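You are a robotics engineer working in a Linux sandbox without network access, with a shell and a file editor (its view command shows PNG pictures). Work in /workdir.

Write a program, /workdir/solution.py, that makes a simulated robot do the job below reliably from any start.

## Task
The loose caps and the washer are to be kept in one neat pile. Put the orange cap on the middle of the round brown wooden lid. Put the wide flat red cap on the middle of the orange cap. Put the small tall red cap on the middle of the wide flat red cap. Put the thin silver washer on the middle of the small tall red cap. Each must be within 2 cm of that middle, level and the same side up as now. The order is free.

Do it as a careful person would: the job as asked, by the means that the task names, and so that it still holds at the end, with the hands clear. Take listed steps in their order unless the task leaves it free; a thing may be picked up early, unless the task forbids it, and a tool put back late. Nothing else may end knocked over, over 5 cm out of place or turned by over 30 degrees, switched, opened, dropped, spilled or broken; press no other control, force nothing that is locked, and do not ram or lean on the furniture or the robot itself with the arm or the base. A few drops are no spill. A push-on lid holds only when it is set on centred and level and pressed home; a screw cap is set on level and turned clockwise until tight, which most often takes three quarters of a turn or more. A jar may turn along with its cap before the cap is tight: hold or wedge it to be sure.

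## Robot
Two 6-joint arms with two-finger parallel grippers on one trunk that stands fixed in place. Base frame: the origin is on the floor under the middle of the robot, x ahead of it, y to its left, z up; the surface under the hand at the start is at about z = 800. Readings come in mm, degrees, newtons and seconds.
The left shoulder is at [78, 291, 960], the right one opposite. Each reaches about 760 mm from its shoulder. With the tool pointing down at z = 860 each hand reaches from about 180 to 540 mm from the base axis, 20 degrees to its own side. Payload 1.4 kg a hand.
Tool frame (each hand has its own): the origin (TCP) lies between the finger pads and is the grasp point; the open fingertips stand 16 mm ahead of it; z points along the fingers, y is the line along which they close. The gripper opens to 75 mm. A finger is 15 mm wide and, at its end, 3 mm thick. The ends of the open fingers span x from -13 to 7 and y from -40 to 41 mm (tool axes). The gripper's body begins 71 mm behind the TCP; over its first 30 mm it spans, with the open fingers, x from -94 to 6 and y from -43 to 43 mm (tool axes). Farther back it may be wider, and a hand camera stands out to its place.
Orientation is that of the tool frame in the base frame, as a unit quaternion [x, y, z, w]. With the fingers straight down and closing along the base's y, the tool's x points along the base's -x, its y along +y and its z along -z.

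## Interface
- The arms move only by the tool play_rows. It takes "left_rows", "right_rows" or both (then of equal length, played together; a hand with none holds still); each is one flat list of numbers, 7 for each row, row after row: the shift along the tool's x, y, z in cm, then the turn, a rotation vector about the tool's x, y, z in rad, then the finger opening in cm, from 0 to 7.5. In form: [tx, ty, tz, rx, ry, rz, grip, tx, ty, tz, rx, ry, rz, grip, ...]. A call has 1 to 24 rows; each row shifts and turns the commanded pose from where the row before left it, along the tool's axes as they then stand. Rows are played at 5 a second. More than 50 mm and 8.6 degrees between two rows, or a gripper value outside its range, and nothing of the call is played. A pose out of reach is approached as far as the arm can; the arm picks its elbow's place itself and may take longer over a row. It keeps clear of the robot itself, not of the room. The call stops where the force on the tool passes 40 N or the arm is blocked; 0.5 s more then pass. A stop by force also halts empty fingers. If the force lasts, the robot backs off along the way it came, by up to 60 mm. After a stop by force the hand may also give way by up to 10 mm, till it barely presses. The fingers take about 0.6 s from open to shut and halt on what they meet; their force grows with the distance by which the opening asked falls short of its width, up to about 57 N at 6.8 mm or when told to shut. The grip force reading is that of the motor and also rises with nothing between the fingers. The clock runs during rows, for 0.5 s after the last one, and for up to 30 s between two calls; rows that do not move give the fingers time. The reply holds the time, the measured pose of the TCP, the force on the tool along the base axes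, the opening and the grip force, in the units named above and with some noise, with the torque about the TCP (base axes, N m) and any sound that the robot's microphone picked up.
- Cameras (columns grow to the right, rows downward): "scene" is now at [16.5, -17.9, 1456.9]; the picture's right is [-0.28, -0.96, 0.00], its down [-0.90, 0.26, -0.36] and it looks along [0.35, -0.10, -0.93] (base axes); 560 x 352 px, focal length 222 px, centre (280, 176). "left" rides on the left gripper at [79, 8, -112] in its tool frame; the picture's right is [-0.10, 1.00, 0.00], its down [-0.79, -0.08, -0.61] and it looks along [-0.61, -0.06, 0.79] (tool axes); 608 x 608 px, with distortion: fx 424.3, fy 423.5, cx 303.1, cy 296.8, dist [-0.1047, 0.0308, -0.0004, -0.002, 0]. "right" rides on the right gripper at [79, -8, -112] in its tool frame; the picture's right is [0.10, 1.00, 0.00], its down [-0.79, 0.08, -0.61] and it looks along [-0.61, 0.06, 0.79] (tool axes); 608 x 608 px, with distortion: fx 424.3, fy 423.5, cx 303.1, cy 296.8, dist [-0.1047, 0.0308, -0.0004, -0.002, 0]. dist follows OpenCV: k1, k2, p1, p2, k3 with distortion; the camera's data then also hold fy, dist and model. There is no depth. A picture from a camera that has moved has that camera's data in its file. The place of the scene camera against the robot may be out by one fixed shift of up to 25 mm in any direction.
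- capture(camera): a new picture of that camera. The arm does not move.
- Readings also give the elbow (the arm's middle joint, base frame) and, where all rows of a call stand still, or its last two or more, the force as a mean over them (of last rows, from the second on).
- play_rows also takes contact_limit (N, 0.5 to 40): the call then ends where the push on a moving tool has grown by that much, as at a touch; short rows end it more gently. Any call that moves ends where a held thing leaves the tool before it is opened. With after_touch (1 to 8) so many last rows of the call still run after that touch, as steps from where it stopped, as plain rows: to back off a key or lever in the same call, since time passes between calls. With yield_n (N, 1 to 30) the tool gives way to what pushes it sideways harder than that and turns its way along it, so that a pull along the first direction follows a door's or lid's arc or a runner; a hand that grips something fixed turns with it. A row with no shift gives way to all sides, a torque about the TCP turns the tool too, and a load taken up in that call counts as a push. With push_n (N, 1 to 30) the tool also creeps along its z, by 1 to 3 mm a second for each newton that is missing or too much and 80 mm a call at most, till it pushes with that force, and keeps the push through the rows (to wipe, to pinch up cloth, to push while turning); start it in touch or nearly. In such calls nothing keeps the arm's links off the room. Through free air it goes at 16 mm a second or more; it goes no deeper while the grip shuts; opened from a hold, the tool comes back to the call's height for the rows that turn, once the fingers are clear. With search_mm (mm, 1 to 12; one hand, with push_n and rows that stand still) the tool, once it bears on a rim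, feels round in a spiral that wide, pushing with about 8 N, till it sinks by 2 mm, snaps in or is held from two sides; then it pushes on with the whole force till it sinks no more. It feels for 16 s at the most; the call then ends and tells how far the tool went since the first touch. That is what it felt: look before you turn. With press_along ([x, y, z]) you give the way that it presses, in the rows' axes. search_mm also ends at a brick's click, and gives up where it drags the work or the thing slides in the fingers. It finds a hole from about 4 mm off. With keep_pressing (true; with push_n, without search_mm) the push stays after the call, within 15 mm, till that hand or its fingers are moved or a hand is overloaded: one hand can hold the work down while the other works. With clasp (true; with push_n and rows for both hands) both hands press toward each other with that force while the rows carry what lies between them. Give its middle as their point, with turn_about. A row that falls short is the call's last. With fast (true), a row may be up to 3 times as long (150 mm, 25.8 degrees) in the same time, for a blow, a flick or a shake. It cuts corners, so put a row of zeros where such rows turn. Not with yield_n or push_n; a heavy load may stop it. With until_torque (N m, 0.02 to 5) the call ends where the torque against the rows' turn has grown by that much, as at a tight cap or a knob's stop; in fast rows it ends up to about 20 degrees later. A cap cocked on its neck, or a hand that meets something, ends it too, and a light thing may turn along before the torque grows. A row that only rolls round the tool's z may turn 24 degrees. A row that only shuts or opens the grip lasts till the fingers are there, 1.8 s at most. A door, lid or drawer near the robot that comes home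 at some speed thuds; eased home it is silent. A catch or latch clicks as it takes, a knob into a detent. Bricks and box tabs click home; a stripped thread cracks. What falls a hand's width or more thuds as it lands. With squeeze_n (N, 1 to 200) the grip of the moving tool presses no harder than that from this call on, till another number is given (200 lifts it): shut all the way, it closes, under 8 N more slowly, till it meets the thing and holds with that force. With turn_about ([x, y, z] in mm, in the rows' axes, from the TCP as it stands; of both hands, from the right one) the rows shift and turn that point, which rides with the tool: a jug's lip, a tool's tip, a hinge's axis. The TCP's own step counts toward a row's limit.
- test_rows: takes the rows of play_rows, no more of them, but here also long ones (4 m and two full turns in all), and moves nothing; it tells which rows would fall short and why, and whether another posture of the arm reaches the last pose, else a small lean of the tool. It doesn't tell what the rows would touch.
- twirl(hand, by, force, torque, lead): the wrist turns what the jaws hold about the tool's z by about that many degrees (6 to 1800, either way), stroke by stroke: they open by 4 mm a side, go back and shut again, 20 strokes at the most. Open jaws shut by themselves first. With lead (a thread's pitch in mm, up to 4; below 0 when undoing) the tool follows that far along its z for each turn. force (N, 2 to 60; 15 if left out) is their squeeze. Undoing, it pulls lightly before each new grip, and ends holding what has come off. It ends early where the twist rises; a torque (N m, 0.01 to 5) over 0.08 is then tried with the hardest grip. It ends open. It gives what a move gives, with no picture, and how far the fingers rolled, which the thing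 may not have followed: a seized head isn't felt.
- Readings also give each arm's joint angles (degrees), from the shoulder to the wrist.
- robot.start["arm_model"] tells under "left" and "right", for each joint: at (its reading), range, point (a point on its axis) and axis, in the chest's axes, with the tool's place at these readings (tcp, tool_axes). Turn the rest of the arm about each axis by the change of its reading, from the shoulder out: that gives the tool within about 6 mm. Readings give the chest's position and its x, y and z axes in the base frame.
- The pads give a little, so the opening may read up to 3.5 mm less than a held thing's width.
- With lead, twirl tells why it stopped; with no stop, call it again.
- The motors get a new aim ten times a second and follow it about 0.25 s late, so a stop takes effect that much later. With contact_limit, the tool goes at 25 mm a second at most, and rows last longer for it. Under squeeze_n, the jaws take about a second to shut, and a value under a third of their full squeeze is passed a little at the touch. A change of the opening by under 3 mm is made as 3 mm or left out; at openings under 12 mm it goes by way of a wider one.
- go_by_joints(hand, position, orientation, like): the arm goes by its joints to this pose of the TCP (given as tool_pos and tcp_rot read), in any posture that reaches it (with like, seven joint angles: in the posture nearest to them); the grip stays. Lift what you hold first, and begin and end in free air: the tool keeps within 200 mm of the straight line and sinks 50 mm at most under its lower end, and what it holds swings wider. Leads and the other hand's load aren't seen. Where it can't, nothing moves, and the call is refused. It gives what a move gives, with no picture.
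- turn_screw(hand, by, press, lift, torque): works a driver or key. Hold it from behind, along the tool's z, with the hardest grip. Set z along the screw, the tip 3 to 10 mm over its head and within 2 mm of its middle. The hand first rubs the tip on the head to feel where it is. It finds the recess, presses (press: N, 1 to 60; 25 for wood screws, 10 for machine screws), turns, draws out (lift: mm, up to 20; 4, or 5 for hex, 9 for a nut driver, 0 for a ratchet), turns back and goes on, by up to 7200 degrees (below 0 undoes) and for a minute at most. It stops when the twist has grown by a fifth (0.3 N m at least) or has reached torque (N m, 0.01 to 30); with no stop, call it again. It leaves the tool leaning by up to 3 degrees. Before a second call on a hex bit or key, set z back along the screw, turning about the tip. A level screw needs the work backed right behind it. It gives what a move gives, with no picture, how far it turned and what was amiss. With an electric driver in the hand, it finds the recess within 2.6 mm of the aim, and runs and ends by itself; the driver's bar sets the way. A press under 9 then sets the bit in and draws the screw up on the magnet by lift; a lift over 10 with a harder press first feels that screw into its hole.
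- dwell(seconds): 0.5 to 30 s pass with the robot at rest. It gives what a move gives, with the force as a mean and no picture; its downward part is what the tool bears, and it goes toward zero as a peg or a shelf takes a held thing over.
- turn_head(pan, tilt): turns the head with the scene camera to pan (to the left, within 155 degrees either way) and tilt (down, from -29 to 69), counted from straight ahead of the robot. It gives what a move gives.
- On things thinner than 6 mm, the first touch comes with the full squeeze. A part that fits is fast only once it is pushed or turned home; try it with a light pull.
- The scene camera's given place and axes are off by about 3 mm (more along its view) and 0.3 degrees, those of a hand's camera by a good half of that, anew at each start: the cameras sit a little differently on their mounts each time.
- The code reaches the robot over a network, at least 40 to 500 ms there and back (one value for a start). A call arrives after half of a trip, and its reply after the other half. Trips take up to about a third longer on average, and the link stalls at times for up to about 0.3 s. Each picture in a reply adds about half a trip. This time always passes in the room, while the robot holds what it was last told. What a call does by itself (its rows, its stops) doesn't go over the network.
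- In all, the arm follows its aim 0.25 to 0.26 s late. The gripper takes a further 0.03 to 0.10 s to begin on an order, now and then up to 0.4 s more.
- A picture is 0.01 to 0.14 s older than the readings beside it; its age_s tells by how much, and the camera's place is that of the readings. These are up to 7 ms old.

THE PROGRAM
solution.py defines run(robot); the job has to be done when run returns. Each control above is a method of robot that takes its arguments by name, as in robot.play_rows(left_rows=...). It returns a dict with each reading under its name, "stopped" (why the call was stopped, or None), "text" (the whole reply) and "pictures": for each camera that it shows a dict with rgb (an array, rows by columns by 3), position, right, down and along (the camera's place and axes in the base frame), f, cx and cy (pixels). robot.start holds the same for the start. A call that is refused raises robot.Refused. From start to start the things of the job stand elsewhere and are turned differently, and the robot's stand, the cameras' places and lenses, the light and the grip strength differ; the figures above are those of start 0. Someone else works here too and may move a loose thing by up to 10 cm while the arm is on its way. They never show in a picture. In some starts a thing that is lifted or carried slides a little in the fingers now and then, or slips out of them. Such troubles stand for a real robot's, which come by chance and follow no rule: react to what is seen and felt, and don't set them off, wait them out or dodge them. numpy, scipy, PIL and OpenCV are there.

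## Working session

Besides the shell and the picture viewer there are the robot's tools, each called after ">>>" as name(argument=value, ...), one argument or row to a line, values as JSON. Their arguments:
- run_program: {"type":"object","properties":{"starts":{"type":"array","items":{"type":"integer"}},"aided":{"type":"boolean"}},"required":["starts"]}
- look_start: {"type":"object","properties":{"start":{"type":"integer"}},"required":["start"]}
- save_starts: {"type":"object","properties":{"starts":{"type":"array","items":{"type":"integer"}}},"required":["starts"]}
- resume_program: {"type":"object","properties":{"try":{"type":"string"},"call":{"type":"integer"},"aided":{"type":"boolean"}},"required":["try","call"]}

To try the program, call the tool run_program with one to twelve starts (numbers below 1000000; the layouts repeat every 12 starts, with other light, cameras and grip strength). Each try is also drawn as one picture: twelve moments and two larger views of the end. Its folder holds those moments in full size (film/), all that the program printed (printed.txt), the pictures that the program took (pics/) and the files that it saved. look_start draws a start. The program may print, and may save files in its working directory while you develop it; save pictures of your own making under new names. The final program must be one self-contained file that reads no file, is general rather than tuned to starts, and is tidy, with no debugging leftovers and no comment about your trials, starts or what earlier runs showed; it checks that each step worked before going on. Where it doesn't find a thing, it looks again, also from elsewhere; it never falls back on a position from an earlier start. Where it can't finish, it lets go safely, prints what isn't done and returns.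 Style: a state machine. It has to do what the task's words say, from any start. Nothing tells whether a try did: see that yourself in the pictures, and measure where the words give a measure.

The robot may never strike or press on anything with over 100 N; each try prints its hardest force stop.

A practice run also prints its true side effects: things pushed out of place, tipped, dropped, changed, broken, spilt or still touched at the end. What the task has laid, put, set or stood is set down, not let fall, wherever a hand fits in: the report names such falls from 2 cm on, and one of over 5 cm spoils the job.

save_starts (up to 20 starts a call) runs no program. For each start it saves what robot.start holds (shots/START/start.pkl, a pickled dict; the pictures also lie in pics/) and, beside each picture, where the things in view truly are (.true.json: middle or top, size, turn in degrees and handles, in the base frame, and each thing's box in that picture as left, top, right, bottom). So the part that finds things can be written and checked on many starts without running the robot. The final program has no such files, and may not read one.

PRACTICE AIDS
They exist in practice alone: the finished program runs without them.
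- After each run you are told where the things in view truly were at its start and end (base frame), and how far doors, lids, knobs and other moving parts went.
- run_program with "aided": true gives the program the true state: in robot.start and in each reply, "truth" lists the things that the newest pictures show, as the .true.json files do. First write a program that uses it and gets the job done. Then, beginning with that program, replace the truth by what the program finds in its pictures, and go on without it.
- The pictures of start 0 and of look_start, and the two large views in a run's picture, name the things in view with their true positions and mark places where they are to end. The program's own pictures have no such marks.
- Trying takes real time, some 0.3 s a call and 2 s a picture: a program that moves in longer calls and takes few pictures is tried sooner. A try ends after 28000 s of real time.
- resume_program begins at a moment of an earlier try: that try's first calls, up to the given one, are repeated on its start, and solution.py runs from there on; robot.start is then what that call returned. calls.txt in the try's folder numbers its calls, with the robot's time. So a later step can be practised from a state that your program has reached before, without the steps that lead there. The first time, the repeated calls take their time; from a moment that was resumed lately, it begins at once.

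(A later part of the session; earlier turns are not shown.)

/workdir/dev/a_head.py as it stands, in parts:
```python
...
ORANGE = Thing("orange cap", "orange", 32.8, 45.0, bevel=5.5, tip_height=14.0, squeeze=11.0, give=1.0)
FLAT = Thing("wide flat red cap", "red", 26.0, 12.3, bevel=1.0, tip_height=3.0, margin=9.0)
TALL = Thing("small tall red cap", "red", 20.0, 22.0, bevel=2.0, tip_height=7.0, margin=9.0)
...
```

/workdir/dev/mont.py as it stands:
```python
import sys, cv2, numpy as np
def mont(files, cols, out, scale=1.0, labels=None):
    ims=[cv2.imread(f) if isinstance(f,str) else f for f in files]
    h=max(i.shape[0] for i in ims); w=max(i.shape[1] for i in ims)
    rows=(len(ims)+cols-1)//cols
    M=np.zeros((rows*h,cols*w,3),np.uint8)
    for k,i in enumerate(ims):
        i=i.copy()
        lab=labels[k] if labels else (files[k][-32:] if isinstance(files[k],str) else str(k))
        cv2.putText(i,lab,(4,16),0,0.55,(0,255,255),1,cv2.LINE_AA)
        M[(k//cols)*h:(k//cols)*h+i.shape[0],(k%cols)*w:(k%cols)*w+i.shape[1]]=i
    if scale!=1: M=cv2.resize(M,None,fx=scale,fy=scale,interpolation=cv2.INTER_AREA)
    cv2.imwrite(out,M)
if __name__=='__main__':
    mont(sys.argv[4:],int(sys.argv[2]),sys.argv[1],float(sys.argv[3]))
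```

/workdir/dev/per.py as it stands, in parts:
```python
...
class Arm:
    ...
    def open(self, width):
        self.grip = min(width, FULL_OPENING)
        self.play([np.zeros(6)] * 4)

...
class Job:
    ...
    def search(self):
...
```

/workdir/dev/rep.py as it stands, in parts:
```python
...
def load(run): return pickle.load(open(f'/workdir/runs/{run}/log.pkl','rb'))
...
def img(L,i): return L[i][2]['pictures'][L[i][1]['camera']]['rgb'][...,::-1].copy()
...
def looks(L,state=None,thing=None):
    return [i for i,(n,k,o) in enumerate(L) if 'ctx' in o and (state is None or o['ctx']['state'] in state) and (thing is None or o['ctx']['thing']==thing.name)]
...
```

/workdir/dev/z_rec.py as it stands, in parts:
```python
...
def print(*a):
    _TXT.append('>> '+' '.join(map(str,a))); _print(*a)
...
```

```bash
cd /workdir; cat dev/d_job.py; cat dev/z_rec.py dev/build.sh
```

```text
# ----------------------------------------------------------- the state machine

class State(Enum):
    SURVEY = auto()     # find the things with the head camera
    SEARCH = auto()     # look for a missing thing with the hand cameras
    CHOOSE = auto()     # decide which thing goes where next
    APPROACH = auto()   # bring a hand near the thing and measure the hand's tilt
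    GRASP = auto()      # line the fingers up, grip and lift
    CARRY = auto()      # take the thing to where it is to go
    SET_DOWN = auto()   # line it up, lower it till it touches, let go
    INSPECT = auto()    # measure the pile as it now stands
    RECOVER = auto()    # get clear after a mishap
    FINISH = auto()     # clear the hands and report
    DONE = auto()


class Job:
    MAX_STATES = 160
    MAX_GRASPS = 8
    CENTRED = 8.0       # the pile's top thing is moved again if it is farther off
    ACCEPTED = 16.0     # the same for a thing that already bears others

    def __init__(self, robot):
        self.robot = robot
        self.arms = [Arm(robot, side) for side in SIDES]
        self.places = {}                       # thing -> foot, as last seen
        self.false_leads = defaultdict(list)   # thing -> places where a hand camera found none
        self.vacated = []                      # places on the bench from which things were taken
        self.built = 1                         # so many things of PILE lie on each other
        self.thing = ORANGE                    # the thing being worked on
        self.spot = None                       # its goal on the bench, if it is not for the pile
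        self.load = None                       # its foot in the tool frame while it is held
        self.lean, self.rot = None, None       # the hand's attitude for working on it
        self.grasps, self.searches, self.recoveries = Counter(), Counter(), 0

    def run(self):
        handlers = {state: getattr(self, state.name.lower()) for state in State if state is not State.DONE}
        state, count = State.SURVEY, 0
        while state is not State.DONE:
            count += 1
            if count > self.MAX_STATES:
                state = State.FINISH
            try:
                state = handlers[state]()
            except (Mishap, self.robot.Refused) as trouble:
                print(f"{self.thing.name}: {trouble}")
                state = State.RECOVER

    # ---- what is where

    def top_of(self, part):
        return self.places[part] + part.height * UP

    def goal(self):
        """Where the foot of the thing being worked on is to go."""
        return self.top_of(PILE[PILE.index(self.thing) - 1]) if self.spot is None else self.spot

    def off_centre(self, level):
        return apart(self.places[PILE[level]], self.places[PILE[level - 1]])

    def sound(self):
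        """How many things of the pile, from below, lie as they should."""
        for level in range(1, self.built):
            if self.off_centre(level) > (self.CENTRED if level == self.built - 1 else self.ACCEPTED):
                return level
        return self.built

    def obstacles(self, height=-np.inf):
        """The other things that reach above a height."""
        return [(thing, foot) for thing, foot in self.places.items()
                if thing is not self.thing and foot[2] + thing.height > height + 4]

    def free_spot(self):
        """A place on the bench that is known to be clear, as near to the hand as may be."""
        def room(spot):
            return min([apart(spot, foot) - other.radius for other, foot in self.obstacles()] + [80])
        return max(self.vacated, key=lambda spot: 10 * room(spot) - apart(spot, self.arm.pos))

    def cover(self, view, thing):
        """The pixels in which other things may hide a thing's outline or blend with it."""
        covered = np.zeros(view.hidden.shape, bool)
        for colour in {LID: ("orange", "red"), ORANGE: ("red",)}.get(thing, ()):
            covered |= grow(view.signals[colour] > 0.5, 3)
        bodies = [surface(other, foot) for other, foot in self.places.items()
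                  if other is not thing and other.colour == thing.colour]
        if self.load is not None and thing is not self.thing:
            bodies.append(surface(self.thing, view.tool_pos + view.tool_rot @ self.load))
        return covered | view.shadow(bodies)

    def find(self, view, thing, near, reach):
        """Looks for a thing on the bench, then on each part of the pile that may bear it."""
        foot = locate(view, thing, np.r_[near[:2], BENCH_Z], reach)
        bearers = PILE[:min(self.built, PILE.index(thing))]
        if foot is None and bearers and apart(self.places[LID], near) < reach + LID.radius:
            self.sight_pile(view, 45)
            for part in bearers[::-1]:
                if foot is None:
                    foot = locate(view, thing, self.top_of(part), part.radius + 5, self.cover(view, thing), 2.0)
        return foot

    def shift_pile(self, part, foot):
        shift = foot - self.places.get(part, foot)
        self.places.update({other: self.places.get(other, foot) + shift for other in PILE[:self.built]})

    def sight_pile(self, view, reach):
        """Measures the parts of the pile; returns those that were seen."""
        parts = PILE[:self.built]
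        for anchor in parts[:2][::-1]:
            foot = locate(view, anchor, self.places[anchor], reach, self.cover(view, anchor))
            if foot is not None:
                break
        else:
            return set()
        self.shift_pile(anchor, foot)
        seen = {anchor}
        for part in parts:
            if part is not anchor:
                foot = locate(view, part, self.places[part], 24, self.cover(view, part), 1.5)
                if foot is not None:
                    self.places[part] = foot
                    seen.add(part)
        return seen

    def sight_load(self, view):
        """Measures where the held thing sits in the fingers; tells whether it was seen."""
        sighting = fit(view, self.thing, view.tool_pos + view.tool_rot @ self.load, (4, 1.5, 4),
                       self.cover(view, self.thing), level_axes(view.tool_rot), span=8, slack=self.thing.give)
        if sighting.good:
            self.load = (sighting.foot - view.tool_pos) @ view.tool_rot
        return sighting.good

    def lose_track(self):
        """Notes that the thing is not where it was thought to be."""
        print(f"{self.thing.name}: not where it was expected")
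        self.false_leads[self.thing].append(self.places.pop(self.thing))
        self.built = min(self.built, PILE.index(self.thing))
        return State.SURVEY

    # ---- moving about

    def travel(self, pos, rot):
        """Moves the working arm in a straight line, lifted over whatever stands in the way."""
        arm = self.arm
        share = np.linspace(0, 1, 25)[:, None]
        positions = arm.pos + share * (pos - arm.pos)
        rots = turn(share * turn_between(arm.rot, rot)) @ arm.rot
        holding = self.load is not None
        hanging = -(arm.rot @ self.load)[2] if holding else 18
        spread = max(self.thing.radius if holding else 0, 10)
        lift = BENCH_Z + (48 if holding else 70) + hanging - positions[:, 2]
        for other, foot in self.places.items():
            beside, above, radii = hand_gaps(positions, rots, arm.width, other, foot)
            lift = np.maximum(lift, (22 + radii - above - (beside - radii - 35).clip(0)).max(axis=1))
            beside = np.linalg.norm((positions - foot)[:, :2], axis=1) - other.radius - spread
            above = positions[:, 2] - hanging - foot[2] - other.height
            lift = np.maximum(lift, 22 - above - (beside - 35).clip(0))
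        positions[:, 2] += lift.clip(0)
        arm.follow([*zip(positions, rots), (pos, rot)], speed=120 if holding else 170)

    def park(self, arm):
        """Takes an empty hand out of the head camera's sight and the other hand's way."""
        pos = np.array([250, 430 * arm.sign, BENCH_Z + 200])
        if np.linalg.norm(arm.pos - pos) > 30:
            working, self.arm = self.arm, arm
            arm.grip = FULL_OPENING
            self.travel(pos, attitude(25 * arm.sign, 15))
            self.arm = working

    def use(self, arm):
        for other in self.arms:
            if other is not arm:
                self.park(other)
        self.arm = arm

    def plan(self, arms):
        """The arm, lean and attitude that serve best to pick the thing up and to set it down."""
        foot, goal, options = self.places[self.thing], self.goal(), []
        for arm in arms:
            pick, rots = rate_attitudes(arm, pick_points, self.thing, foot, self.obstacles(foot[2]))
            place, _ = rate_attitudes(arm, place_points, self.thing, goal, self.obstacles(goal[2]))
            cost = pick + place + LEANS * (2.0 if self.thing is WASHER else 1.0)
            best = cost.argmin()
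            if np.isfinite(cost[best]):
                options.append((cost[best], arm, LEANS[best], rots[best]))
        return min(options, key=lambda option: option[0])[1:] if options else None

    def check_hold(self):
        if not self.arm.holds(self.thing):
            raise Mishap("it slipped out of the fingers")

    # ---- states

    def survey(self):
        for arm in self.arms:
            self.park(arm)
        self.robot.turn_head(pan=0, tilt=60)
        view = View(self.robot.capture(camera="scene")["pictures"]["scene"]).balance()
        for thing in (LID, *PILE[self.built:]):
            covered = self.cover(view, LID) if thing is LID else None
            for foot, score in candidates(view, thing, WORK_MIDDLE, WORK_REACH, covered):
                if score > 0.7 and sum(apart(foot, lead) < 30 for lead in self.false_leads[thing]) < 2:
                    if thing is LID:
                        self.shift_pile(LID, foot)
                    self.places[thing] = foot
                    break
        known = LID in self.places and self.thing in self.places
        return State.CHOOSE if known else State.SEARCH

    def search(self):
        thing = self.thing if LID in self.places else LID
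        self.searches[thing] += 1
        if self.searches[thing] > 3:
            return State.FINISH
        last_seen = (self.false_leads[thing] or [WORK_MIDDLE])[-1]
        spots = sorted(bench_grid(WORK_MIDDLE, (140, 350), 140).reshape(-1, 3),
                       key=lambda spot: apart(spot, last_seen))
        for spot in spots:
            self.use(self.arms[0] if spot[1] > 0 else self.arms[1])
            rot = attitude(self.arm.yaw_towards(spot), 20)
            self.travel(spot - 200 * rot[:, 2], rot)
            foot = self.find(self.arm.look(), thing, spot, 130)
            if foot is not None:
                self.places[thing] = foot
                return State.CHOOSE if self.thing in self.places else State.SEARCH
        self.false_leads[thing].clear()
        return State.SURVEY

    def choose(self):
        sound = self.sound()
        if sound == len(PILE):
            return State.FINISH
        self.thing = PILE[max(sound, self.built - 1)]
        self.spot = self.free_spot() if sound < self.built - 1 else None
        return State.APPROACH if self.thing in self.places else State.SURVEY

    def approach(self):
        thing, plan = self.thing, self.plan(self.arms)
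        if plan is None:
            return self.lose_track()
        arm, self.lean, self.rot = plan
        self.use(arm)
        arm.grip = thing.opening
        expected = self.places[thing]
        side = arm.sign * (-1) ** len(self.false_leads[thing])
        self.travel(pick_points(thing, expected, self.rot, side)[0], self.rot)
        far_view = arm.look()
        foot = self.find(far_view, thing, expected, 130)
        if foot is None:
            return self.lose_track()
        self.places[thing] = foot
        if apart(foot, expected) > 45:
            return State.APPROACH

        arm.follow([(pick_points(thing, foot, self.rot, arm.sign)[1], self.rot)])
        view = arm.look()
        arm.learn_tilt(far_view, view, np.r_[foot[:2], min(foot[2], BENCH_Z + 8)])
        foot = locate(view, thing, foot, 20, self.cover(view, thing))
        if foot is None:
            return State.APPROACH
        self.places[thing] = foot
        plan = self.plan([arm])
        if plan is not None:
            _, self.lean, self.rot = plan
        return State.GRASP

    def grasp(self):
        thing, arm, rot = self.thing, self.arm, self.rot
        self.grasps[thing] += 1
        if self.grasps[thing] > self.MAX_GRASPS:
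            return State.FINISH
        foot = self.places[thing]
        for _ in range(5):
            arm.follow([(pick_points(thing, foot, rot, arm.sign)[2], rot)], speed=80)
            view = arm.look()
            foot = locate(view, thing, foot, 15, self.cover(view, thing))
            if foot is None:
                arm.rise(30)
                return State.APPROACH
            self.places[thing] = foot
            around = grip_point(thing, foot, rot)
            if arm.is_over(around):
                break

        if thing.tip_height < 4:
            level = around[2] - thing.tip_height
            arm.follow([(np.r_[around[:2], level + 7], rot)], speed=50)
            if not arm.feel_down(level - 12, press=3.5) or arm.pos[2] > level + 7:
                raise Mishap("the fingers did not meet the bench where it should be")
            foot = foot + (arm.pos[2] - level) * UP
            if thing.tip_height:
                arm.rise(thing.tip_height)
        else:
            astride = around + (thing.height - thing.tip_height - 10) * UP
            arm.follow([(astride, rot)], speed=50)
            if arm.pos[2] > astride[2] + 6:
                raise Mishap("the fingers met something on the way down")
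            arm.follow([(around, rot)], speed=50)
        if apart(arm.pos, around) > 5:
            raise Mishap("the fingers did not get around it")

        arm.shut(thing.squeeze)
        if not arm.holds(thing):
            raise Mishap(f"the fingers shut to {arm.width:.0f} mm")
        self.load = (foot - arm.pos) @ arm.rot * (1, 0, 1)
        self.built = min(self.built, PILE.index(thing))
        del self.places[thing]
        if foot[2] < BENCH_Z + 15:
            self.vacated.append(foot)
        arm.rise(25)
        self.check_hold()
        self.sight_load(arm.look())
        return State.CARRY

    def carry(self):
        thing, arm, goal = self.thing, self.arm, self.goal()
        _, (self.rot,) = rate_attitudes(arm, place_points, thing, goal, self.obstacles(goal[2]), [self.lean])
        self.travel(place_points(thing, goal, self.rot)[0], self.rot)
        self.check_hold()
        view = arm.look()
        self.sight_load(view)
        if self.spot is None and not self.sight_pile(view, 130):
            raise Mishap("the pile is not in sight")
        return State.CARRY if apart(self.goal(), goal) > 45 else State.SET_DOWN

    def set_down(self):
        thing, arm, rot = self.thing, self.arm, self.rot
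        for _ in range(5):
            arm.follow([(self.goal() + 14 * UP - rot @ self.load, rot)], speed=80)
            self.check_hold()
            view = arm.look()
            self.sight_load(view)
            if self.spot is None and not self.sight_pile(view, 20):
                arm.rise(30)
                return State.CARRY
            down = self.goal() - arm.rot @ self.load
            if arm.is_over(down):
                break
        arm.follow([(down + 4 * UP, rot)], speed=50)
        touched = arm.feel_down(down[2] - 12, press=2.0)
        self.check_hold()
        if not touched or arm.pos[2] > down[2] + 9 or apart(arm.pos, down) > 5:
            raise Mishap("it did not come to rest where it should")

        self.places[thing] = np.r_[(arm.pos + arm.rot @ self.load)[:2], self.goal()[2]]
        self.load = None
        self.built += self.spot is None
        if not thing.tip_height:
            arm.rise(1.5)
        arm.open(2 * thing.radius + 12)
        arm.rise(thing.height - thing.tip_height + 20)
        return State.INSPECT if self.spot is None else State.SURVEY

    def inspect(self):
        arm, top = self.arm, PILE[self.built - 1]
        arm.grip = FULL_OPENING
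        for aside in (0, 20, -20):
            rot = attitude(arm.yaw_towards(self.places[top]) + aside, 20)
            self.travel(self.top_of(top) + 55 * UP - 50 * heading(rot), rot)
            seen = self.sight_pile(arm.look(), 60)
            if top in seen:
                print(f"{top.name}: {self.off_centre(self.built - 1):.0f} mm from the middle")
                return State.CHOOSE
        print(f"{top.name}: not seen on the pile")
        self.built = 1 + max((PILE.index(part) for part in seen), default=0)
        return State.SURVEY

    def recover(self):
        thing, arm = self.thing, self.arm
        self.recoveries += 1
        if self.load is not None and arm.holds(thing):
            arm.rise(20)
            self.spot = self.free_spot()
            return State.CARRY
        if self.load is not None:
            self.places[thing] = np.r_[(arm.pos + arm.rot @ self.load)[:2], BENCH_Z]
            self.load = None
        arm.open(thing.opening)
        arm.rise(40)
        return State.SURVEY

    def finish(self):
        for arm in self.arms:
            self.park(arm)
        sound = self.sound()
        for thing, base in zip(PILE[sound:], PILE[sound - 1:]):
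            print(f"Not done: the {thing.name} is not on the middle of the {base.name}.")
        if sound == len(PILE):
            print("The pile is complete.")
        return State.DONE


def run(robot):
    Job(robot).run()


# ======== development recorder ========
import pickle as _pk, traceback as _tb, builtins as _bi
_LOG=[]; _TXT=[]
_print=_bi.print
def print(*a):
    _TXT.append('>> '+' '.join(map(str,a))); _print(*a)
def _note(*a): _TXT.append(' '.join(str(np.round(x,1)) if isinstance(x,(np.ndarray,float)) else str(x) for x in a))
class _Proxy:
    def __init__(s,r): s._r=r; s.start=r.start; s.Refused=r.Refused; _LOG.append(('start',{},dict(r.start)))
    def __getattr__(s,n):
        f=getattr(s._r,n)
        def g(**k):
            o=f(**k); d=dict(o)
            if 'pictures' in d: d['pictures']={c:dict(p) for c,p in d['pictures'].items()}
            _LOG.append((n,k,d))
            if n=='play_rows':
                h='left' if 'left_rows' in k else 'right'
                _note(f"  #{len(_LOG)-1} t{o['t']} {h[0]} n{len(k[h+'_rows'])//7}",o[h+'_tool_pos'],'w',o[h+'_grip_width'],'gf',o[h+'_grip_force'],'Fz',o[h+'_contact_force'][2],[l[:110] for l in o['text'].split('\n') if not l.startswith(('left_','right_','chest','head','t:','left joints','right joints'))] or '')
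            else: _note(f"  #{len(_LOG)-1} {n}",k)
            return o
        return g
def _trace(cls,name,fmt):
    f=getattr(cls,name)
    def g(self,*a,**k):
        o=f(self,*a,**k); _note(*fmt(self,a,k,o)); return o
    setattr(cls,name,g)
_trace(Arm,'follow',lambda s,a,k,o:('      err',s.pos-a[0][-1][0],np.degrees(turn_between(a[0][-1][1],s.rot)),'TOUCH' if o else ''))
_trace(Arm,'learn_tilt',lambda s,a,k,o:('    tilt',o,np.degrees(s.offsets@s.joint_axes),'mount',s.mount_shift))
_trace(Job,'plan',lambda s,a,k,o:('    plan',None) if o is None else ('    plan',o[0].side,'lean',o[1],'yaw',float(np.degrees(np.arctan2(*heading(o[2])[1::-1])))))
_trace(Job,'sight_load',lambda s,a,k,o:('    load',o,s.load))
for _s in State:
    if _s is not State.DONE: _trace(Job,_s.name.lower(),lambda s,a,k,o,_s=_s:(f'== {_s.name} -> {o.name} [{s.thing.name}]',))
_look=Arm.look
def _lk(self):
    v=_look(self); j=_JOB[0]
    _LOG[-1][2]['ctx']=dict(tilt=self.tilt_at(self.joint_axes),mount=v.tool_rot.T@(v.pos-v.tool_pos),places={t.name:p.copy() for t,p in j.places.items()},load=j.load,thing=j.thing.name,built=j.built,state=_tb.extract_stack()[-2].name)
    return v
Arm.look=_lk
_JOB=[]; _init=Job.__init__
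def _in(self,r): _JOB[:]=[self]; _init(self,r)
Job.__init__=_in
_fit=fit
def fit(view,thing,guess,*a,**k):
    o=_fit(view,thing,guess,*a,**k); _note('    fit',thing.name.split()[-3 if 'red' in thing.name else 0],o.foot,'d',o.foot-guess,f'{o.seen:.2f} {o.agreed:.2f}'); return o
_run=run
def run(robot):
    try: _run(_Proxy(robot))
    except Exception: _TXT.append(_tb.format_exc()); raise
    finally:
        open('trace.txt','w').write('\n'.join(_TXT)+'\n'); _pk.dump(_LOG,open('log.pkl','wb'))
cd /workdir
cat dev/a_head.py dev/b_vision.py dev/c_arm.py dev/d_job.py > dev/clean.py
cp dev/clean.py dev/per.py
if [ "$1" = clean ]; then cp dev/clean.py solution.py; else cat dev/clean.py dev/z_rec.py > solution.py; fi
python3 -c "import ast;ast.parse(open('solution.py').read())"
```

```bash
cd /workdir; cat dev/rep.py dev/tl.py; for s in 100; do awk '/CHOOSE -> APPROACH \[washer/{f=1} f' runs/009_start$s/trace.txt | cut -c1-190 | head -130; done; ls runs/009_start100
```

```text
"""replay a recorded try offline with the present code (as far as calls agree in kind)"""
import sys,pickle; sys.path.insert(0,'/workdir/dev')
from per import *
import per
from mont import mont
np.set_printoptions(suppress=True,linewidth=220,precision=1)
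def load(run): return pickle.load(open(f'/workdir/runs/{run}/log.pkl','rb'))
def reading(L,i):
    while 'left_tool_pos' not in L[i][2]: i-=1
    return L[i][2]
def view(L,i,tilt=(0,0,0),mount=None):
    h=L[i][1]['camera']; pic=L[i][2]['pictures'][h]
    if h=='scene': return View(pic).balance()
    r=reading(L,i); R=Rotation.from_quat(r[h+'_tcp_rot']).as_matrix(); P=np.array(r[h+'_tool_pos'])
    if mount is None:
        mount=np.array([79,8*SIDES[h],-112])-R.T@(pic['position']-P)
    return HandView(pic,P,R,turn(np.radians(tilt)),np.array(mount),r[h+'_grip_width']).balance()
def img(L,i): return L[i][2]['pictures'][L[i][1]['camera']]['rgb'][...,::-1].copy()
def draw(im,v,thing,foot,col=(0,255,0),axes=np.eye(3),s=1):
    px,_=outline(v,surface(thing,foot,axes))
    for p in px: cv2.circle(im,tuple(((p+.5)*s-.5).round().astype(int).tolist()),1,col,-1)
    return im
BY={t.name:t for t in PILE}; SZ={130:LID,66:ORANGE,53:FLAT,40:TALL,24:WASHER}
class _R: pass
def ctx(L,i):
    """the view and a Job in the state it had at look i"""
    c=L[i][2]['ctx']; h=L[i][1]['camera']; pic=L[i][2]['pictures'][h]; r=reading(L,i)
    R=Rotation.from_quat(r[h+'_tcp_rot']).as_matrix(); P=np.array(r[h+'_tool_pos'])
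    v=HandView(pic,P,R,c['tilt'],c['mount']-R.T@(pic['position']-P),r[h+'_grip_width']).balance()
    rb=_R(); rb.start=L[0][2]; j=Job(rb); j.places={BY[k]:p.copy() for k,p in c['places'].items()}
    j.load=None if c['load'] is None else c['load'].copy(); j.thing=BY[c['thing']]; j.built=c['built']; j.arm=j.arms[h=='right']
    return v,j
def looks(L,state=None,thing=None):
    return [i for i,(n,k,o) in enumerate(L) if 'ctx' in o and (state is None or o['ctx']['state'] in state) and (thing is None or o['ctx']['thing']==thing.name)]
def truth(L,i):
    T={}
    for n,k,o in L[:i+1]:
        for t in o.get('truth') or []:
            if t['name'] in('lid','wooden lid','tin cap','washer') and int(t['size'][0]) in SZ:
                th=SZ[int(t['size'][0])]; T[th]=np.r_[t['centre'][:2],t['centre'][2]-t['size'][2]/2]
    return T
import sys,pickle,numpy as np
N={130:'LID',66:'ORANGE',53:'FLAT',40:'TALL',24:'WASHER'}
for run in sys.argv[1:]:
    L=pickle.load(open(f'/workdir/runs/{run}/log.pkl','rb')); last={}; print(run)
    for i,(n,k,o) in enumerate(L):
        for t in o.get('truth') or []:
            if t['name'] in('lid','wooden lid','tin cap','washer') and int(t['size'][0]) in N:
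                nm=N[int(t['size'][0])]; st=(*t['centre'],t.get('tilt'),t['yaw'])
                if nm not in last or np.abs(np.subtract(st,last[nm]))[:4].max()>=1:
                    print(f'  #{i} {nm}',st); last[nm]=st
== CHOOSE -> APPROACH [washer]
    plan right lean 10 yaw 22.0
  #81 t130.7 l n21 [248.2, 429.1, 1002.0] w 74.9 gf 0.1 Fz -2.4 
      err [-1.8 -0.9  2. ] [0.1 0.4 0.3] 
  #82 t134.2 r n14 [357.4, -226.5, 922.3] w 39.6 gf 0.1 Fz -0.2 
      err [0.5 1.7 0.1] [-0.  -0.2 -0.2] 
  #83 capture {'camera': 'right'}
    fit washer [ 338.2 -178.5  798.5] d [ 2.2  1.5 -1.5] 1.00 1.00
  #84 t136.3 r n4 [330.6, -180.5, 860.7] w 39.6 gf 0.2 Fz 2.1 
      err [-1.3  0.6 -0.8] [ 0.1 -0.1  0.4] 
  #85 capture {'camera': 'right'}
    tilt True [-2.6  1.3  0.4] mount [-1.8  1.3  1. ]
    fit washer [ 336.9 -177.3  800.5] d [-1.3  1.2  2. ] 1.00 1.00
    plan right lean 10 yaw 23.9
== APPROACH -> GRASP [washer]
  #86 t139.1 r n4 [336.2, -177.6, 829.7] w 39.6 gf 0.0 Fz 2.7 
      err [0.  0.  0.6] [-0.   0.3 -0.4] 
  #87 capture {'camera': 'right'}
  #88 t141.0 r n4 [334.9, -178.3, 858.8] w 39.6 gf 0.0 Fz -1.7 
      err [-1.3 -0.7 -0.9] [-0.3  0.3  0.1] 
== GRASP -> APPROACH [washer]
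    plan right lean 10 yaw 23.9
  #89 t143.6 r n5 [340.1, -226.0, 923.2] w 39.6 gf 0.1 Fz -4.3 
      err [ 0.8 -0.6  0.6] [-0.1 -0.2  0. ] 
  #90 capture {'camera': 'right'}
    fit washer [ 397.9 -106.6  798.3] d [ 3.   0.7 -1.7] 0.75 1.00
== APPROACH -> APPROACH [washer]
    plan right lean 10 yaw 29.8
  #91 t146.8 r n5 [405.1, -154.2, 922.4] w 39.6 gf 0.1 Fz -1.2 
      err [-0.2  0.   1.9] [ 0.3 -0.3 -0.2] 
  #92 capture {'camera': 'right'}
    fit washer [ 394.3 -105.1  800.5] d [0.4 1.5 0.5] 1.00 1.00
  #93 t148.9 r n4 [389.1, -108.9, 864.1] w 39.6 gf 0.0 Fz 2.3 
      err [ 0.7 -0.4  0.5] [ 0.2 -0.1  0.2] 
  #94 capture {'camera': 'right'}
    tilt True [-2.9  1.   0.4] mount [-1.8  1.3  1. ]
    fit washer [ 392.9 -103.9  801.2] d [0.6 1.1 0.7] 1.00 1.00
    plan right lean 10 yaw 30.5
== APPROACH -> GRASP [washer]
  #95 t151.6 r n4 [392.5, -105.0, 829.3] w 39.6 gf 0.1 Fz 1.9 
      err [ 0.2 -0.6 -0.5] [-0.2  0.1 -0.1] 
  #96 capture {'camera': 'right'}
    fit washer [ 392.3 -103.7  801.8] d [0.4 1.3 0.6] 1.00 1.00
  #97 t153.0 r n1 [390.4, -104.1, 823.6] w 39.6 gf 0.0 Fz 1.6 
      err [-1.2 -0.  -1.3] [-0.2  0.5  0.1] 
  #98 t153.9 r n1 [391.0, -103.4, 820.7] w 39.6 gf 0.2 Fz 2.2 
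      err [0.6 0.7 0.6] [ 0.2 -0.2  0. ] 
  #99 t154.9 r n1 [390.8, -103.3, 818.7] w 39.6 gf 0.2 Fz 2.9 
      err [-0.2  0.1  1.5] [ 0.  -0.1 -0. ] 
  #100 t155.8 r n1 [390.9, -103.6, 818.4] w 39.6 gf 0.3 Fz 6.2 
      err [ 0.1 -0.3  3.2] [-0.   0.1  0. ] 
  #101 t156.7 r n1 [390.9, -103.5, 818.9] w 39.6 gf 0.1 Fz 2.3 
  #102 t159.8 r n6 [391.6, -102.9, 818.6] w 22.6 gf 16.1 Fz 2.5 
  #103 t161.2 r n3 [390.2, -103.3, 842.3] w 22.6 gf 16.1 Fz -2.0 
      err [-1.4 -0.4 -1.3] [-0.2  0.2 -0. ] 
  #104 capture {'camera': 'right'}
    fit washer [ 390.  -103.3  826. ] d [-0.3 -0.1 -0.5] 0.81 1.00
    load True [ 2.9  0.1 16. ]
== GRASP -> CARRY [washer]
  #105 t164.9 r n18 [361.8, -60.5, 880.2] w 0.0 gf 0.1 Fz -0.3 ['stopped in row 7 (right hand): the held thing left the tool; the commanded pose is now the measured one']
>> washer: the right arm was stopped
  #106 t166.6 r n4 [361.8, -60.5, 880.2] w 40.1 gf 0.0 Fz 0.6 
  #107 t168.3 r n5 [361.5, -61.1, 917.6] w 40.1 gf 0.0 Fz -2.7 
      err [-0.3 -0.6 -2.6] [-0.2  0.2 -0. ] 
== RECOVER -> SURVEY [washer]
  #108 t172.9 r n19 [249.1, -428.5, 999.3] w 74.9 gf 0.0 Fz -2.3 
      err [-0.9  1.5 -0.7] [0.2 0.2 0.1] 
  #109 turn_head {'pan': 0, 'tilt': 60}
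  #110 capture {'camera': 'scene'}
== SURVEY -> CHOOSE [washer]
== CHOOSE -> APPROACH [washer]
    plan right lean 10 yaw 32.5
  #111 t180.6 r n17 [412.8, -131.4, 924.6] w 38.9 gf 0.0 Fz -1.1 
      err [ 1.2 -2.1  2.4] [-0.2 -0.5 -0.2] 
  #112 capture {'camera': 'right'}
    fit washer [382.3 -79.5 799.4] d [ 0.3  2.5 -0.6] 1.00 1.00
  #113 t182.9 r n5 [376.0, -83.1, 862.5] w 38.9 gf 0.0 Fz 0.2 
      err [-0.5  0.1  0. ] [-0.3  0.3  0.1] 
  #114 capture {'camera': 'right'}
    tilt True [-3.2  0.8  0.4] mount [-1.8  1.3  1. ]
    fit washer [381.  -79.4 801.4] d [0.7 0.2 2. ] 1.00 1.00
    plan right lean 10 yaw 34.5
== APPROACH -> GRASP [washer]
  #115 t185.6 r n4 [381.1, -79.4, 832.4] w 38.9 gf 0.0 Fz 2.0 
      err [0.8 0.4 2.4] [ 0.1 -0.6 -0.1] 
  #116 capture {'camera': 'right'}
    fit washer [380.6 -79.4 801.9] d [-1.3 -1.1  0.5] 1.00 1.00
  #117 t187.2 r n2 [378.3, -80.3, 822.7] w 38.9 gf 0.0 Fz 1.1 
      err [-1.7 -0.4 -2.4] [-0.   0.3  0.1] 
  #118 t188.1 r n1 [379.3, -79.2, 821.1] w 38.9 gf 0.0 Fz 1.7 
      err [1.  1.1 1.9] [ 0.  -0.1  0. ] 
  #119 t189.0 r n1 [379.5, -79.1, 818.8] w 38.9 gf 0.1 Fz 5.4 
      err [0.2 0.1 1.2] [0. 0. 0.] 
  #120 t190.0 r n1 [379.4, -78.8, 818.8] w 38.9 gf 0.3 Fz 5.8 
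      err [-0.1  0.3  3.5] [-0.   0.   0.1] 
  #121 t190.9 r n1 [379.9, -79.6, 819.3] w 38.9 gf 0.1 Fz 1.0 
  #122 t194.0 r n6 [380.0, -80.1, 819.3] w 22.6 gf 15.2 Fz 2.4 
  #123 t195.3 r n3 [380.1, -79.4, 842.2] w 22.6 gf 15.5 Fz -3.0 
      err [ 0.1  0.7 -2.1] [-0.2  0.3 -0. ] 
  #124 capture {'camera': 'right'}
    fit washer [380.9 -78.7 825.8] d [ 0.2  0.2 -0.2] 0.81 1.00
    load True [ 1.6  0.1 16.3]
== GRASP -> CARRY [washer]
  #125 t198.3 r n16 [378.8, -77.3, 875.5] w 0.0 gf 1.7 Fz -0.4 ['stopped in row 4 (right hand): the held thing left the tool; the commanded pose is now the measured one']
>> washer: the right arm was stopped
  #126 t200.0 r n4 [378.8, -77.3, 875.6] w 40.1 gf 0.0 Fz 0.4 
  #127 t201.8 r n5 [377.1, -78.4, 912.1] w 40.1 gf 0.0 Fz -2.4 
      err [-1.7 -1.1 -3.5] [-0.2  0.3 -0. ] 
== RECOVER -> SURVEY [washer]
  #128 t206.3 r n19 [251.7, -428.5, 1000.5] w 74.9 gf 0.0 Fz -1.1 
      err [1.7 1.5 0.5] [ 0.5 -0.   0.1] 
  #129 turn_head {'pan': 0, 'tilt': 60}
  #130 capture {'camera': 'scene'}
== SURVEY -> CHOOSE [washer]
== CHOOSE -> APPROACH [washer]
    plan right lean 10 yaw 30.1
  #131 t214.1 r n17 [419.3, -146.3, 923.0] w 39.1 gf 0.1 Fz -2.3 
      err [-0.3 -2.7  0.8] [-0.3 -0.4 -0.2] 
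  #132 capture {'camera': 'right'}
    fit washer [393.5 -95.5 800.4] d [1.5 0.5 0.4] 1.00 1.00
  #133 t216.2 r n4 [387.2, -97.1, 862.3] w 39.1 gf 0.1 Fz 1.6 
      err [-0.3  1.8 -1.2] [ 0.1  0.  -0.1] 
  #134 capture {'camera': 'right'}
    tilt True [-3.   1.   0.3] mount [-1.8  1.3  1. ]
    fit washer [392.  -94.4 802. ] d [0.5 1.  1.6] 1.00 1.00
    plan right lean 10 yaw 31.8
== APPROACH -> GRASP [washer]
  #135 t219.2 r n4 [392.2, -94.9, 831.2] w 39.1 gf 0.2 Fz 2.1 
      err [ 0.9 -0.   0.6] [-0.   0.   0.2] 
  #136 capture {'camera': 'right'}
calls.txt
film
film.png
log.pkl
pics
printed.txt
solution.py
trace.txt
```

>>> run_program(
  starts=[100,103,108,110],
  aided=true,
)

```text
start 100: the program ran to its end; ended at 172 s after 110 calls; force stops 0; side effects: none; picture: runs/010_start100/film.png
truly, at the start (base frame, mm): lid middle [500.0, -100.0, 823.0], turned -90.0 degrees; wooden lid middle [275.0, 54.0, 819.0], turned -9.0 degrees; tin cap middle [440.0, 150.0, 806.0], turned -90.0 degrees; lid middle [480.0, 40.0, 811.0], turned -90.0 degrees; washer middle [338.0, -183.0, 801.0], turned 42.0 degrees; brake pad middle [538.0, -405.0, 806.0], turned -120.0 degrees; wire brush middle [515.0, -600.0, 820.0], turned -86.0 degrees; flake of brake lining middle [548.0, 345.0, 801.0], turned -82.0 degrees; oily cotton waste middle [639.0, 223.0, 819.0]
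truly, at the end (base frame, mm): lid middle [272.0, 51.0, 861.0], turned -62.0 degrees; wooden lid middle [275.0, 54.0, 819.0], turned -9.0 degrees; tin cap middle [272.0, 51.0, 889.0], turned -149.0 degrees; lid middle [273.0, 53.0, 906.0], turned -101.0 degrees; washer middle [276.0, 57.0, 919.0], turned 76.0 degrees; brake pad middle [538.0, -405.0, 806.0], turned -120.0 degrees; wire brush middle [515.0, -600.0, 820.0], turned -86.0 degrees; pale cotton waste middle [616.0, 424.0, 825.0]; screwdriver middle [581.0, -266.0, 810.0], turned 150.0 degrees; nut middle [614.0, -615.0, 818.0], turned -50.0 degrees
orange cap: 1 mm from the middle
wide flat red cap: 2 mm from the middle
small tall red cap: 2 mm from the middle
washer: 4 mm from the middle
The pile is complete.

start 103: the program ran to its end; ended at 164 s after 107 calls; force stops 0; side effects: none; picture: runs/010_start103/film.png
truly, at the start (base frame, mm): lid middle [500.0, -150.0, 823.0], turned -90.0 degrees; wooden lid middle [262.0, -96.0, 819.0], turned -99.0 degrees; tin cap middle [440.0, 100.0, 806.0], turned -90.0 degrees; lid middle [480.0, -10.0, 811.0], turned -90.0 degrees; washer middle [417.0, -152.0, 801.0], turned 103.0 degrees; brake pad middle [538.0, -455.0, 806.0], turned -120.0 degrees; screwdriver middle [581.0, -316.0, 810.0], turned 150.0 degrees; flanged cup middle [711.0, -165.0, 905.0], turned -82.0 degrees; valve body middle [710.0, -165.0, 841.0], turned -70.0 degrees; oily cotton waste middle [639.0, 173.0, 819.0]; brake pad middle [665.0, -428.0, 806.0], turned 173.0 degrees
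truly, at the end (base frame, mm): lid middle [259.0, -100.0, 861.0], turned -50.0 degrees; wooden lid middle [262.0, -96.0, 819.0], turned -99.0 degrees; tin cap middle [258.0, -98.0, 889.0], turned -119.0 degrees; lid middle [258.0, -98.0, 906.0], turned -67.0 degrees; washer middle [258.0, -96.0, 919.0], turned 127.0 degrees; brake pad middle [538.0, -455.0, 806.0], turned -120.0 degrees; wire brush middle [515.0, -650.0, 820.0], turned -86.0 degrees; pale cotton waste middle [616.0, 374.0, 825.0]; screwdriver middle [581.0, -316.0, 810.0], turned 150.0 degrees
orange cap: 1 mm from the middle
wide flat red cap: 1 mm from the middle
small tall red cap: 1 mm from the middle
washer: 1 mm from the middle
The pile is complete.

start 108: the program ran to its end; ended at 168 s after 123 calls; force stops 0; side effects: none; picture: runs/010_start108/film.png
truly, at the start (base frame, mm): lid middle [500.0, -50.0, 823.0], turned -90.0 degrees; wooden lid middle [315.0, 65.0, 819.0], turned 80.0 degrees; tin cap middle [440.0, 200.0, 806.0], turned -90.0 degrees; lid middle [480.0, 90.0, 811.0], turned -90.0 degrees; washer middle [342.0, -246.0, 801.0], turned 25.0 degrees; brake pad middle [538.0, -355.0, 806.0], turned -120.0 degrees; screwdriver middle [581.0, -216.0, 810.0], turned 150.0 degrees; flanged cup middle [711.0, -65.0, 905.0], turned -82.0 degrees
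truly, at the end (base frame, mm): lid middle [314.0, 63.0, 861.0], turned -64.0 degrees; wooden lid middle [315.0, 65.0, 819.0], turned 80.0 degrees; tin cap middle [312.0, 64.0, 889.0], turned -101.0 degrees; lid middle [311.0, 63.0, 906.0], turned -104.0 degrees; washer middle [313.0, 64.0, 919.0], turned 97.0 degrees; brake pad middle [538.0, -355.0, 806.0], turned -120.0 degrees; wire brush middle [515.0, -550.0, 820.0], turned -86.0 degrees; degreaser spray trigger middle [527.0, -716.0, 1025.0], turned to -0.0 degrees (shut 0.0, open 20.0); pale cotton waste middle [616.0, 474.0, 825.0]; nut middle [614.0, -565.0, 818.0], turned -50.0 degrees; degreaser spray middle [540.0, -750.0, 935.0], turned -70.0 degrees
truly, parts that move: degreaser spray trigger turns from 0 (shut) to 20 (open) degrees: -0 at the start, -0 to -0 on the way, -0 at the end
orange cap: 1 mm from the middle
wide flat red cap: 1 mm from the middle
small tall red cap: 1 mm from the middle
washer: 4 mm from the middle
The pile is complete.

start 110: the program ran to its end; ended at 171 s after 107 calls; force stops 0; side effects: none; picture: runs/010_start110/film.png
truly, at the start (base frame, mm): lid middle [550.0, -50.0, 823.0], turned -90.0 degrees; wooden lid middle [321.0, 28.0, 819.0], turned -18.0 degrees; tin cap middle [490.0, 200.0, 806.0], turned -90.0 degrees; lid middle [530.0, 90.0, 811.0], turned -90.0 degrees; washer middle [343.0, -148.0, 801.0], turned 19.0 degrees; oily cotton waste middle [689.0, 273.0, 819.0]
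truly, at the end (base frame, mm): lid middle [317.0, 23.0, 861.0], turned -71.0 degrees; wooden lid middle [321.0, 28.0, 819.0], turned -18.0 degrees; tin cap middle [315.0, 23.0, 889.0], turned -138.0 degrees; lid middle [314.0, 24.0, 906.0], turned -114.0 degrees; washer middle [317.0, 24.0, 919.0], turned 34.0 degrees; brake pad middle [588.0, -355.0, 806.0], turned -120.0 degrees; wire brush middle [565.0, -550.0, 820.0], turned -86.0 degrees
truly, parts that move: degreaser spray trigger turns from 0 (shut) to 20 (open) degrees: -0 at the start, -0 to -0 on the way, -0 at the end
orange cap: 3 mm from the middle
wide flat red cap: 2 mm from the middle
small tall red cap: 0 mm from the middle
washer: 3 mm from the middle
The pile is complete.
```

```bash
cd /workdir; cat > dev/t9.py <<'E'
import sys,re
for run in sys.argv[1:]:
    print(run); cur=[]
    w=None
    for l in open(f'/workdir/runs/{run}/trace.txt'):
        m=re.search(r' w ([\d.]+) gf ([\d.]+)',l)
        if m: w=m.group(1)
        if l.startswith('    load'): cur.append(('' if 'True' in l else '?')+re.sub(r'\s+',' ',l[l.index('['):].strip())+'w'+w)
        if 'stopped' in l: cur.append('STOP '+l[l.index('['):l.index(']')+1]+l[l.index('stopped'):][:17])
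        if l.startswith('== SET_DOWN') or l.startswith('== RECOVER'):
            print('  ',l.split('[')[-1].strip()[:9],' '.join(cur)); cur=[]
E
python3 dev/t9.py $(cd runs; ls -d 009*)
```

```text
009_start100
   orange ca [ 1.9 0.2 26.5]w62.4 [ 1.5 0.3 25.9]w62.4 [ 2. 0.5 25.7]w62.4
   wide flat [ 2.6 0. 20.1]w51.4 [ 1.3 1.2 24.1]w50.9 [ 1.1 1. 24.4]w50.9
   small tal [ 4.3 0.2 20.9]w38.9 [ 5.6 0.1 23.9]w38.9 ?[ 5.6 0.1 23.9]w38.9Traceback (most recent call last):
  File "/workdir/dev/t9.py", line 9, in <module>
    if 'stopped' in l: cur.append('STOP '+l[l.index('['):l.index(']')+1]+l[l.index('stopped'):][:17])
                                            ~~~~~~~^^^^^
ValueError: substring not found
```

```bash
cd /workdir; sed -i "s/if 'stopped' in l:/if 'stopped in' in l:/" dev/t9.py; python3 dev/t9.py $(cd runs; ls -d 009*) 010_start100 010_start103
```

```text
009_start100
   orange ca [ 1.9 0.2 26.5]w62.4 [ 1.5 0.3 25.9]w62.4 [ 2. 0.5 25.7]w62.4
   wide flat [ 2.6 0. 20.1]w51.4 [ 1.3 1.2 24.1]w50.9 [ 1.1 1. 24.4]w50.9
   small tal [ 4.3 0.2 20.9]w38.9 [ 5.6 0.1 23.9]w38.9 ?[ 5.6 0.1 23.9]w38.9
   washer] [ 2.9 0.1 16. ]w22.6 STOP [361.8, -60.5, 880.2]stopped in row 7 
   washer] [ 1.6 0.1 16.3]w22.6 STOP [378.8, -77.3, 875.5]stopped in row 4 
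   washer] [ 1.6 0.2 16.7]w22.6 [ 2.3 0.1 14.8]w22.6 [ 1.7 0.2 15.7]w22.6
009_start101
   orange ca [ 3.6 -0.3 28. ]w62.7 [ 3.6 -0.5 28.5]w62.7 [ 3.6 -0.5 28.6]w62.7 [ 3.5 -0.4 28.6]w62.7
   wide flat [ 4.6 -0.1 18.7]w51.2 [ 4.7 -0.3 20.1]w51.2 [ 5.3 -0.6 19.2]w51.2
   small tal 
   small tal [ 5.4 0. 24.2]w39.3 [ 5.3 0.2 23.5]w38.6 [ 5.1 0.1 23.9]w38.6
   washer] [ 6.6 0.3 16.5]w22.4 [ 7.2 0.2 16.3]w22.4 [ 7.9 -0.6 15.8]w22.4
009_start102
   orange ca [ 4.7 0.7 28.1]w62.0 [ 5.1 0.3 28.6]w62.0 [ 5.2 -0.1 29.2]w62.0
   wide flat [ 1.3 -0.3 22.7]w51.5 [ 0.7 -0.8 22.1]w51.5 [ 0.9 -1. 22.9]w51.5
   small tal 
   small tal [ 4.5 0.3 21.1]w39.0 [ 4.9 0.1 20.6]w39.0 [ 4.8 0.3 20.7]w39.0
   washer] [ 1.4 0.3 14.7]w22.6 ?[ 1.4 0.3 14.7]w22.6 [ 1. -0.7 15.8]w22.6
009_start103
   orange ca [ 2.2 0.4 27.3]w62.7 [ 2.7 1. 27.9]w62.7 [ 2.6 1.2 27.8]w62.7
   wide flat [ 2.9 -0. 24. ]w51.7 [ 2.7 0.5 23.5]w51.7 [ 2.6 1. 23.6]w51.7
   small tal [ 8.6 0.8 24.6]w38.8 [10.8 0.9 23.4]w38.4 [11. 1. 23.1]w38.4
   washer] [ 2.1 0.5 17.9]w22.8 STOP [404.3, -136.0, 871.5]stopped in row 5 
   washer] ?[-0.2 -0. 16.1]w22.8 ?[-0.2 -0. 16.1]w22.8 [-0. 0.6 21.2]w22.8
009_start104
   orange ca [ 4.2 0.1 30. ]w62.4 [ 4.7 0.6 30.6]w62.4 [ 4.7 0.5 30.9]w62.4
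   wide flat [ 2.7 -0.4 22.3]w51.2 [ 3. -1. 22.]w51.2 [ 2.8 -0.6 22.3]w51.2
   small tal ?[ 5.6 0. 19.9]w38.3 [ 6.1 -0.8 18.1]w38.3 ?[ 6.1 -0.8 18.1]w38.3
   washer] [ 4. 0.2 17.4]w23.1 [ 4.7 -0.5 16.5]w23.1 [ 5.1 -0.1 16.4]w23.1
009_start105
   orange ca [ 1.1 0. 26.7]w62.7 [ 2.1 0.1 27.9]w62.7 [ 2.3 0.4 28.4]w62.7
   wide flat [ 4.7 -0.3 23.9]w51.1 [ 4.2 0.1 24.2]w51.1 [ 3.6 -0.2 24.7]w51.1
   small tal 
   small tal [ 6.9 0.2 22.3]w38.9 [ 7. -0.3 22.4]w38.9 [ 7.2 -0.2 22.4]w38.9
   washer] [ 0.8 0. 17. ]w23.1 [ 0.9 0.2 17.3]w23.1 [ 2.1 0. 16.3]w23.1
009_start106
   orange ca [ 8.4 0.7 36. ]w62.2 [ 7.5 1. 37. ]w62.2 [ 7.7 1. 38. ]w62.2 [ 7.7 0.7 35.9]w62.2
   wide flat [ 4.6 -0.3 19.4]w51.3 [ 3.5 0.1 22.4]w51.2 [ 3.8 0.2 23.1]w51.2
   small tal [ 2.7 0. 19.6]w38.9 [ 4.3 -0.4 19.3]w38.9 ?[ 4.3 -0.4 19.3]w38.9 ?[ 4.3 -0.4 19.3]w38.9
   washer] [ 3.2 0.2 18.4]w22.6 [ 4. -0. 17.9]w22.4 [ 4. 0.1 18. ]w22.4 [ 4.7 -0.4 16.7]w22.4
009_start107
   orange ca [ 4.3 1. 26.1]w62.0 [ 5. 0.8 25.2]w62.0 [ 5.7 0.5 24.3]w62.0
   wide flat [ 3.4 -0.8 21.7]w51.8 [ 3.9 0. 21.7]w51.8 [ 3.5 -0.2 21.7]w51.8
   small tal [ 6.9 -0.2 22.9]w38.9 ?[ 6.9 -0.2 22.9]w38.9 [11.8 -0.1 27. ]w38.9
   washer] [ 4.5 0. 19. ]w23.1 [ 3.3 0.3 16.8]w22.8 [ 4.1 0.2 16.1]w22.8
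009_start108
   orange ca [ 7.3 0.4 29. ]w61.2 [ 7.3 0.6 29.4]w61.2 [ 7.3 0.6 29.5]w61.2 [ 7.2 0.4 29.4]w61.2
   wide flat [ 0.8 -0.1 21.4]w51.1 [ 1.2 0.1 22.3]w51.1 [ 1.4 -0.3 21.7]w51.1
   small tal [ 0.5 -0.1 19.8]w38.9 [ 0.9 -0.2 19.9]w38.9 [ 0.7 -0.2 19.9]w38.9
   washer] [ 3.3 -0.1 18.3]w22.3 STOP [320.0, -50.2, 935.9]stopped in row 15
   washer] [ 4.1 -0.9 15.4]w23.0 ?[ 4.1 -0.9 15.4]w23.0 [ 5.2 -0.5 14.8]w23.0 [ 4.7 -0. 15.5]w23.0 [ 4.8 -0.3 15.7]w23.0
009_start109
   orange ca [ 6.3 1.3 28.5]w62.3 [ 5.6 2.1 32.9]w62.3 [ 5.8 2.4 31.7]w62.3
   wide flat [ 5.3 0.5 22.5]w51.9 [ 5.4 1.6 21.8]w51.9 [ 5.5 1.3 21.8]w51.9
   small tal [ 9.6 -0.8 20.8]w38.6 [ 9.2 0.2 21.1]w38.6 [ 9.8 0.5 21. ]w38.6
   washer] [ 1. 0.6 19.2]w23.0 [ 0.9 1. 19.8]w23.0 [ 0.9 1.6 19.9]w23.0
009_start110
   orange ca [ 9. 0.4 27.3]w62.0 [ 9.1 1.1 29.4]w62.0 [ 9.6 1. 28.7]w62.0
   wide flat [ 1.4 0. 19.6]w52.0 [ 1.2 0.5 22.1]w51.2 [ 0.9 0.4 22.3]w51.2
   small tal [ 3.9 -0.3 19.5]w38.8 ?[ 3.9 -0.3 19.5]w38.8 ?[ 3.9 -0.3 19.5]w38.8
   washer] [ 2.7 0.2 17.4]w22.6 STOP [324.5, -11.6, 962.2]stopped in row 12
009_start111
   orange ca ?[ 4.8 -0. 28.3]w61.2 [ 3.9 0.6 29.1]w61.2 [ 3.6 0.6 29.7]w61.2
   wide flat [ 3.2 -0.6 22.7]w51.8 [ 2. -0.5 22.8]w51.8 [ 3.3 -0.6 23.5]w51.8
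   small tal [ 6. -0.6 23.8]w38.5 [ 6. -0.7 22.9]w38.5 [ 5.8 -0.8 23.9]w38.5
   washer] [ 2.1 -0. 17.7]w22.7 [ 2.1 0.1 17.8]w22.7 [ 2.3 0.3 16.9]w22.7
010_start100
   orange ca [ 6.4 0.2 29.2]w62.4 [ 5.6 0.5 29.5]w62.4 [ 5.2 0.9 29.9]w62.4
   wide flat [ 0.5 -0.2 17.7]w51.6 [-1.1 1. 18.1]w51.6 [-1. 0.6 18.4]w51.6
   small tal [ 3.5 -0.3 18.2]w38.9 ?[ 3.5 -0.3 18.2]w38.4 ?[ 3.5 -0.3 18.2]w38.4
   washer] [ 4.5 -0.2 15.5]w22.6 ?[ 4.5 -0.2 15.5]w22.6 [ 6.3 0.5 14.5]w22.6
010_start103
   orange ca [ 5.9 0.7 32.8]w62.3 [ 6.4 1.1 34.3]w62.3 [ 6.5 1.2 34.7]w62.3
   wide flat [ 3. -0.5 24. ]w51.7 [ 3.6 0.6 24. ]w51.7 [ 3.5 0.8 23.7]w51.7
   small tal [ 4.4 0.3 22.2]w38.8 [ 4.5 0.4 21.9]w38.8 [ 4.3 0.5 21.9]w38.8
   washer] [-0.6 0.6 17.9]w22.8 ?[-0.6 0.6 17.9]w22.8 [-3.1 0.5 21.7]w22.8
```

```bash
cd /workdir; cat dev/mont.py; cat > dev/t10.py <<'E'
from rep import *
ims=[]
for run,th in (('009_start100',FLAT),('009_start100',TALL),('009_start110',FLAT),('009_start106',FLAT),('009_start109',ORANGE)):
    L=load(run)
    ii=[i for i in looks(L,thing=th) if L[i][2]['ctx']['load'] is not None][:3]
    for i in ii:
        im=img(L,i)[130:430,130:480].copy(); cv2.putText(im,f'{run[-3:]} #{i}',(5,20),0,0.6,(0,255,255),2); ims.append(im)
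rows=[np.hstack(ims[i:i+3]) for i in range(0,len(ims),3)]
cv2.imwrite('/tmp/a.png',np.vstack(rows))
E
cd dev; python3 t10.py; cd ..; grep -c "APPROACH -> APPROACH\|GRASP -> APPROACH\|CARRY -> CARRY\|SET_DOWN -> CARRY" runs/009*/trace.txt
```

```text
import sys, cv2, numpy as np
def mont(files, cols, out, scale=1.0, labels=None):
    ims=[cv2.imread(f) if isinstance(f,str) else f for f in files]
    h=max(i.shape[0] for i in ims); w=max(i.shape[1] for i in ims)
    rows=(len(ims)+cols-1)//cols
    M=np.zeros((rows*h,cols*w,3),np.uint8)
    for k,i in enumerate(ims):
        i=i.copy()
        lab=labels[k] if labels else (files[k][-32:] if isinstance(files[k],str) else str(k))
        cv2.putText(i,lab,(4,16),0,0.55,(0,255,255),1,cv2.LINE_AA)
        M[(k//cols)*h:(k//cols)*h+i.shape[0],(k%cols)*w:(k%cols)*w+i.shape[1]]=i
    if scale!=1: M=cv2.resize(M,None,fx=scale,fy=scale,interpolation=cv2.INTER_AREA)
    cv2.imwrite(out,M)
if __name__=='__main__':
    mont(sys.argv[4:],int(sys.argv[2]),sys.argv[1],float(sys.argv[3]))
runs/009_start100/trace.txt:2
runs/009_start101/trace.txt:0
runs/009_start102/trace.txt:0
runs/009_start103/trace.txt:0
runs/009_start104/trace.txt:2
runs/009_start105/trace.txt:0
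runs/009_start106/trace.txt:0
runs/009_start107/trace.txt:0
runs/009_start108/trace.txt:0
runs/009_start109/trace.txt:0
runs/009_start110/trace.txt:0
runs/009_start111/trace.txt:0
```

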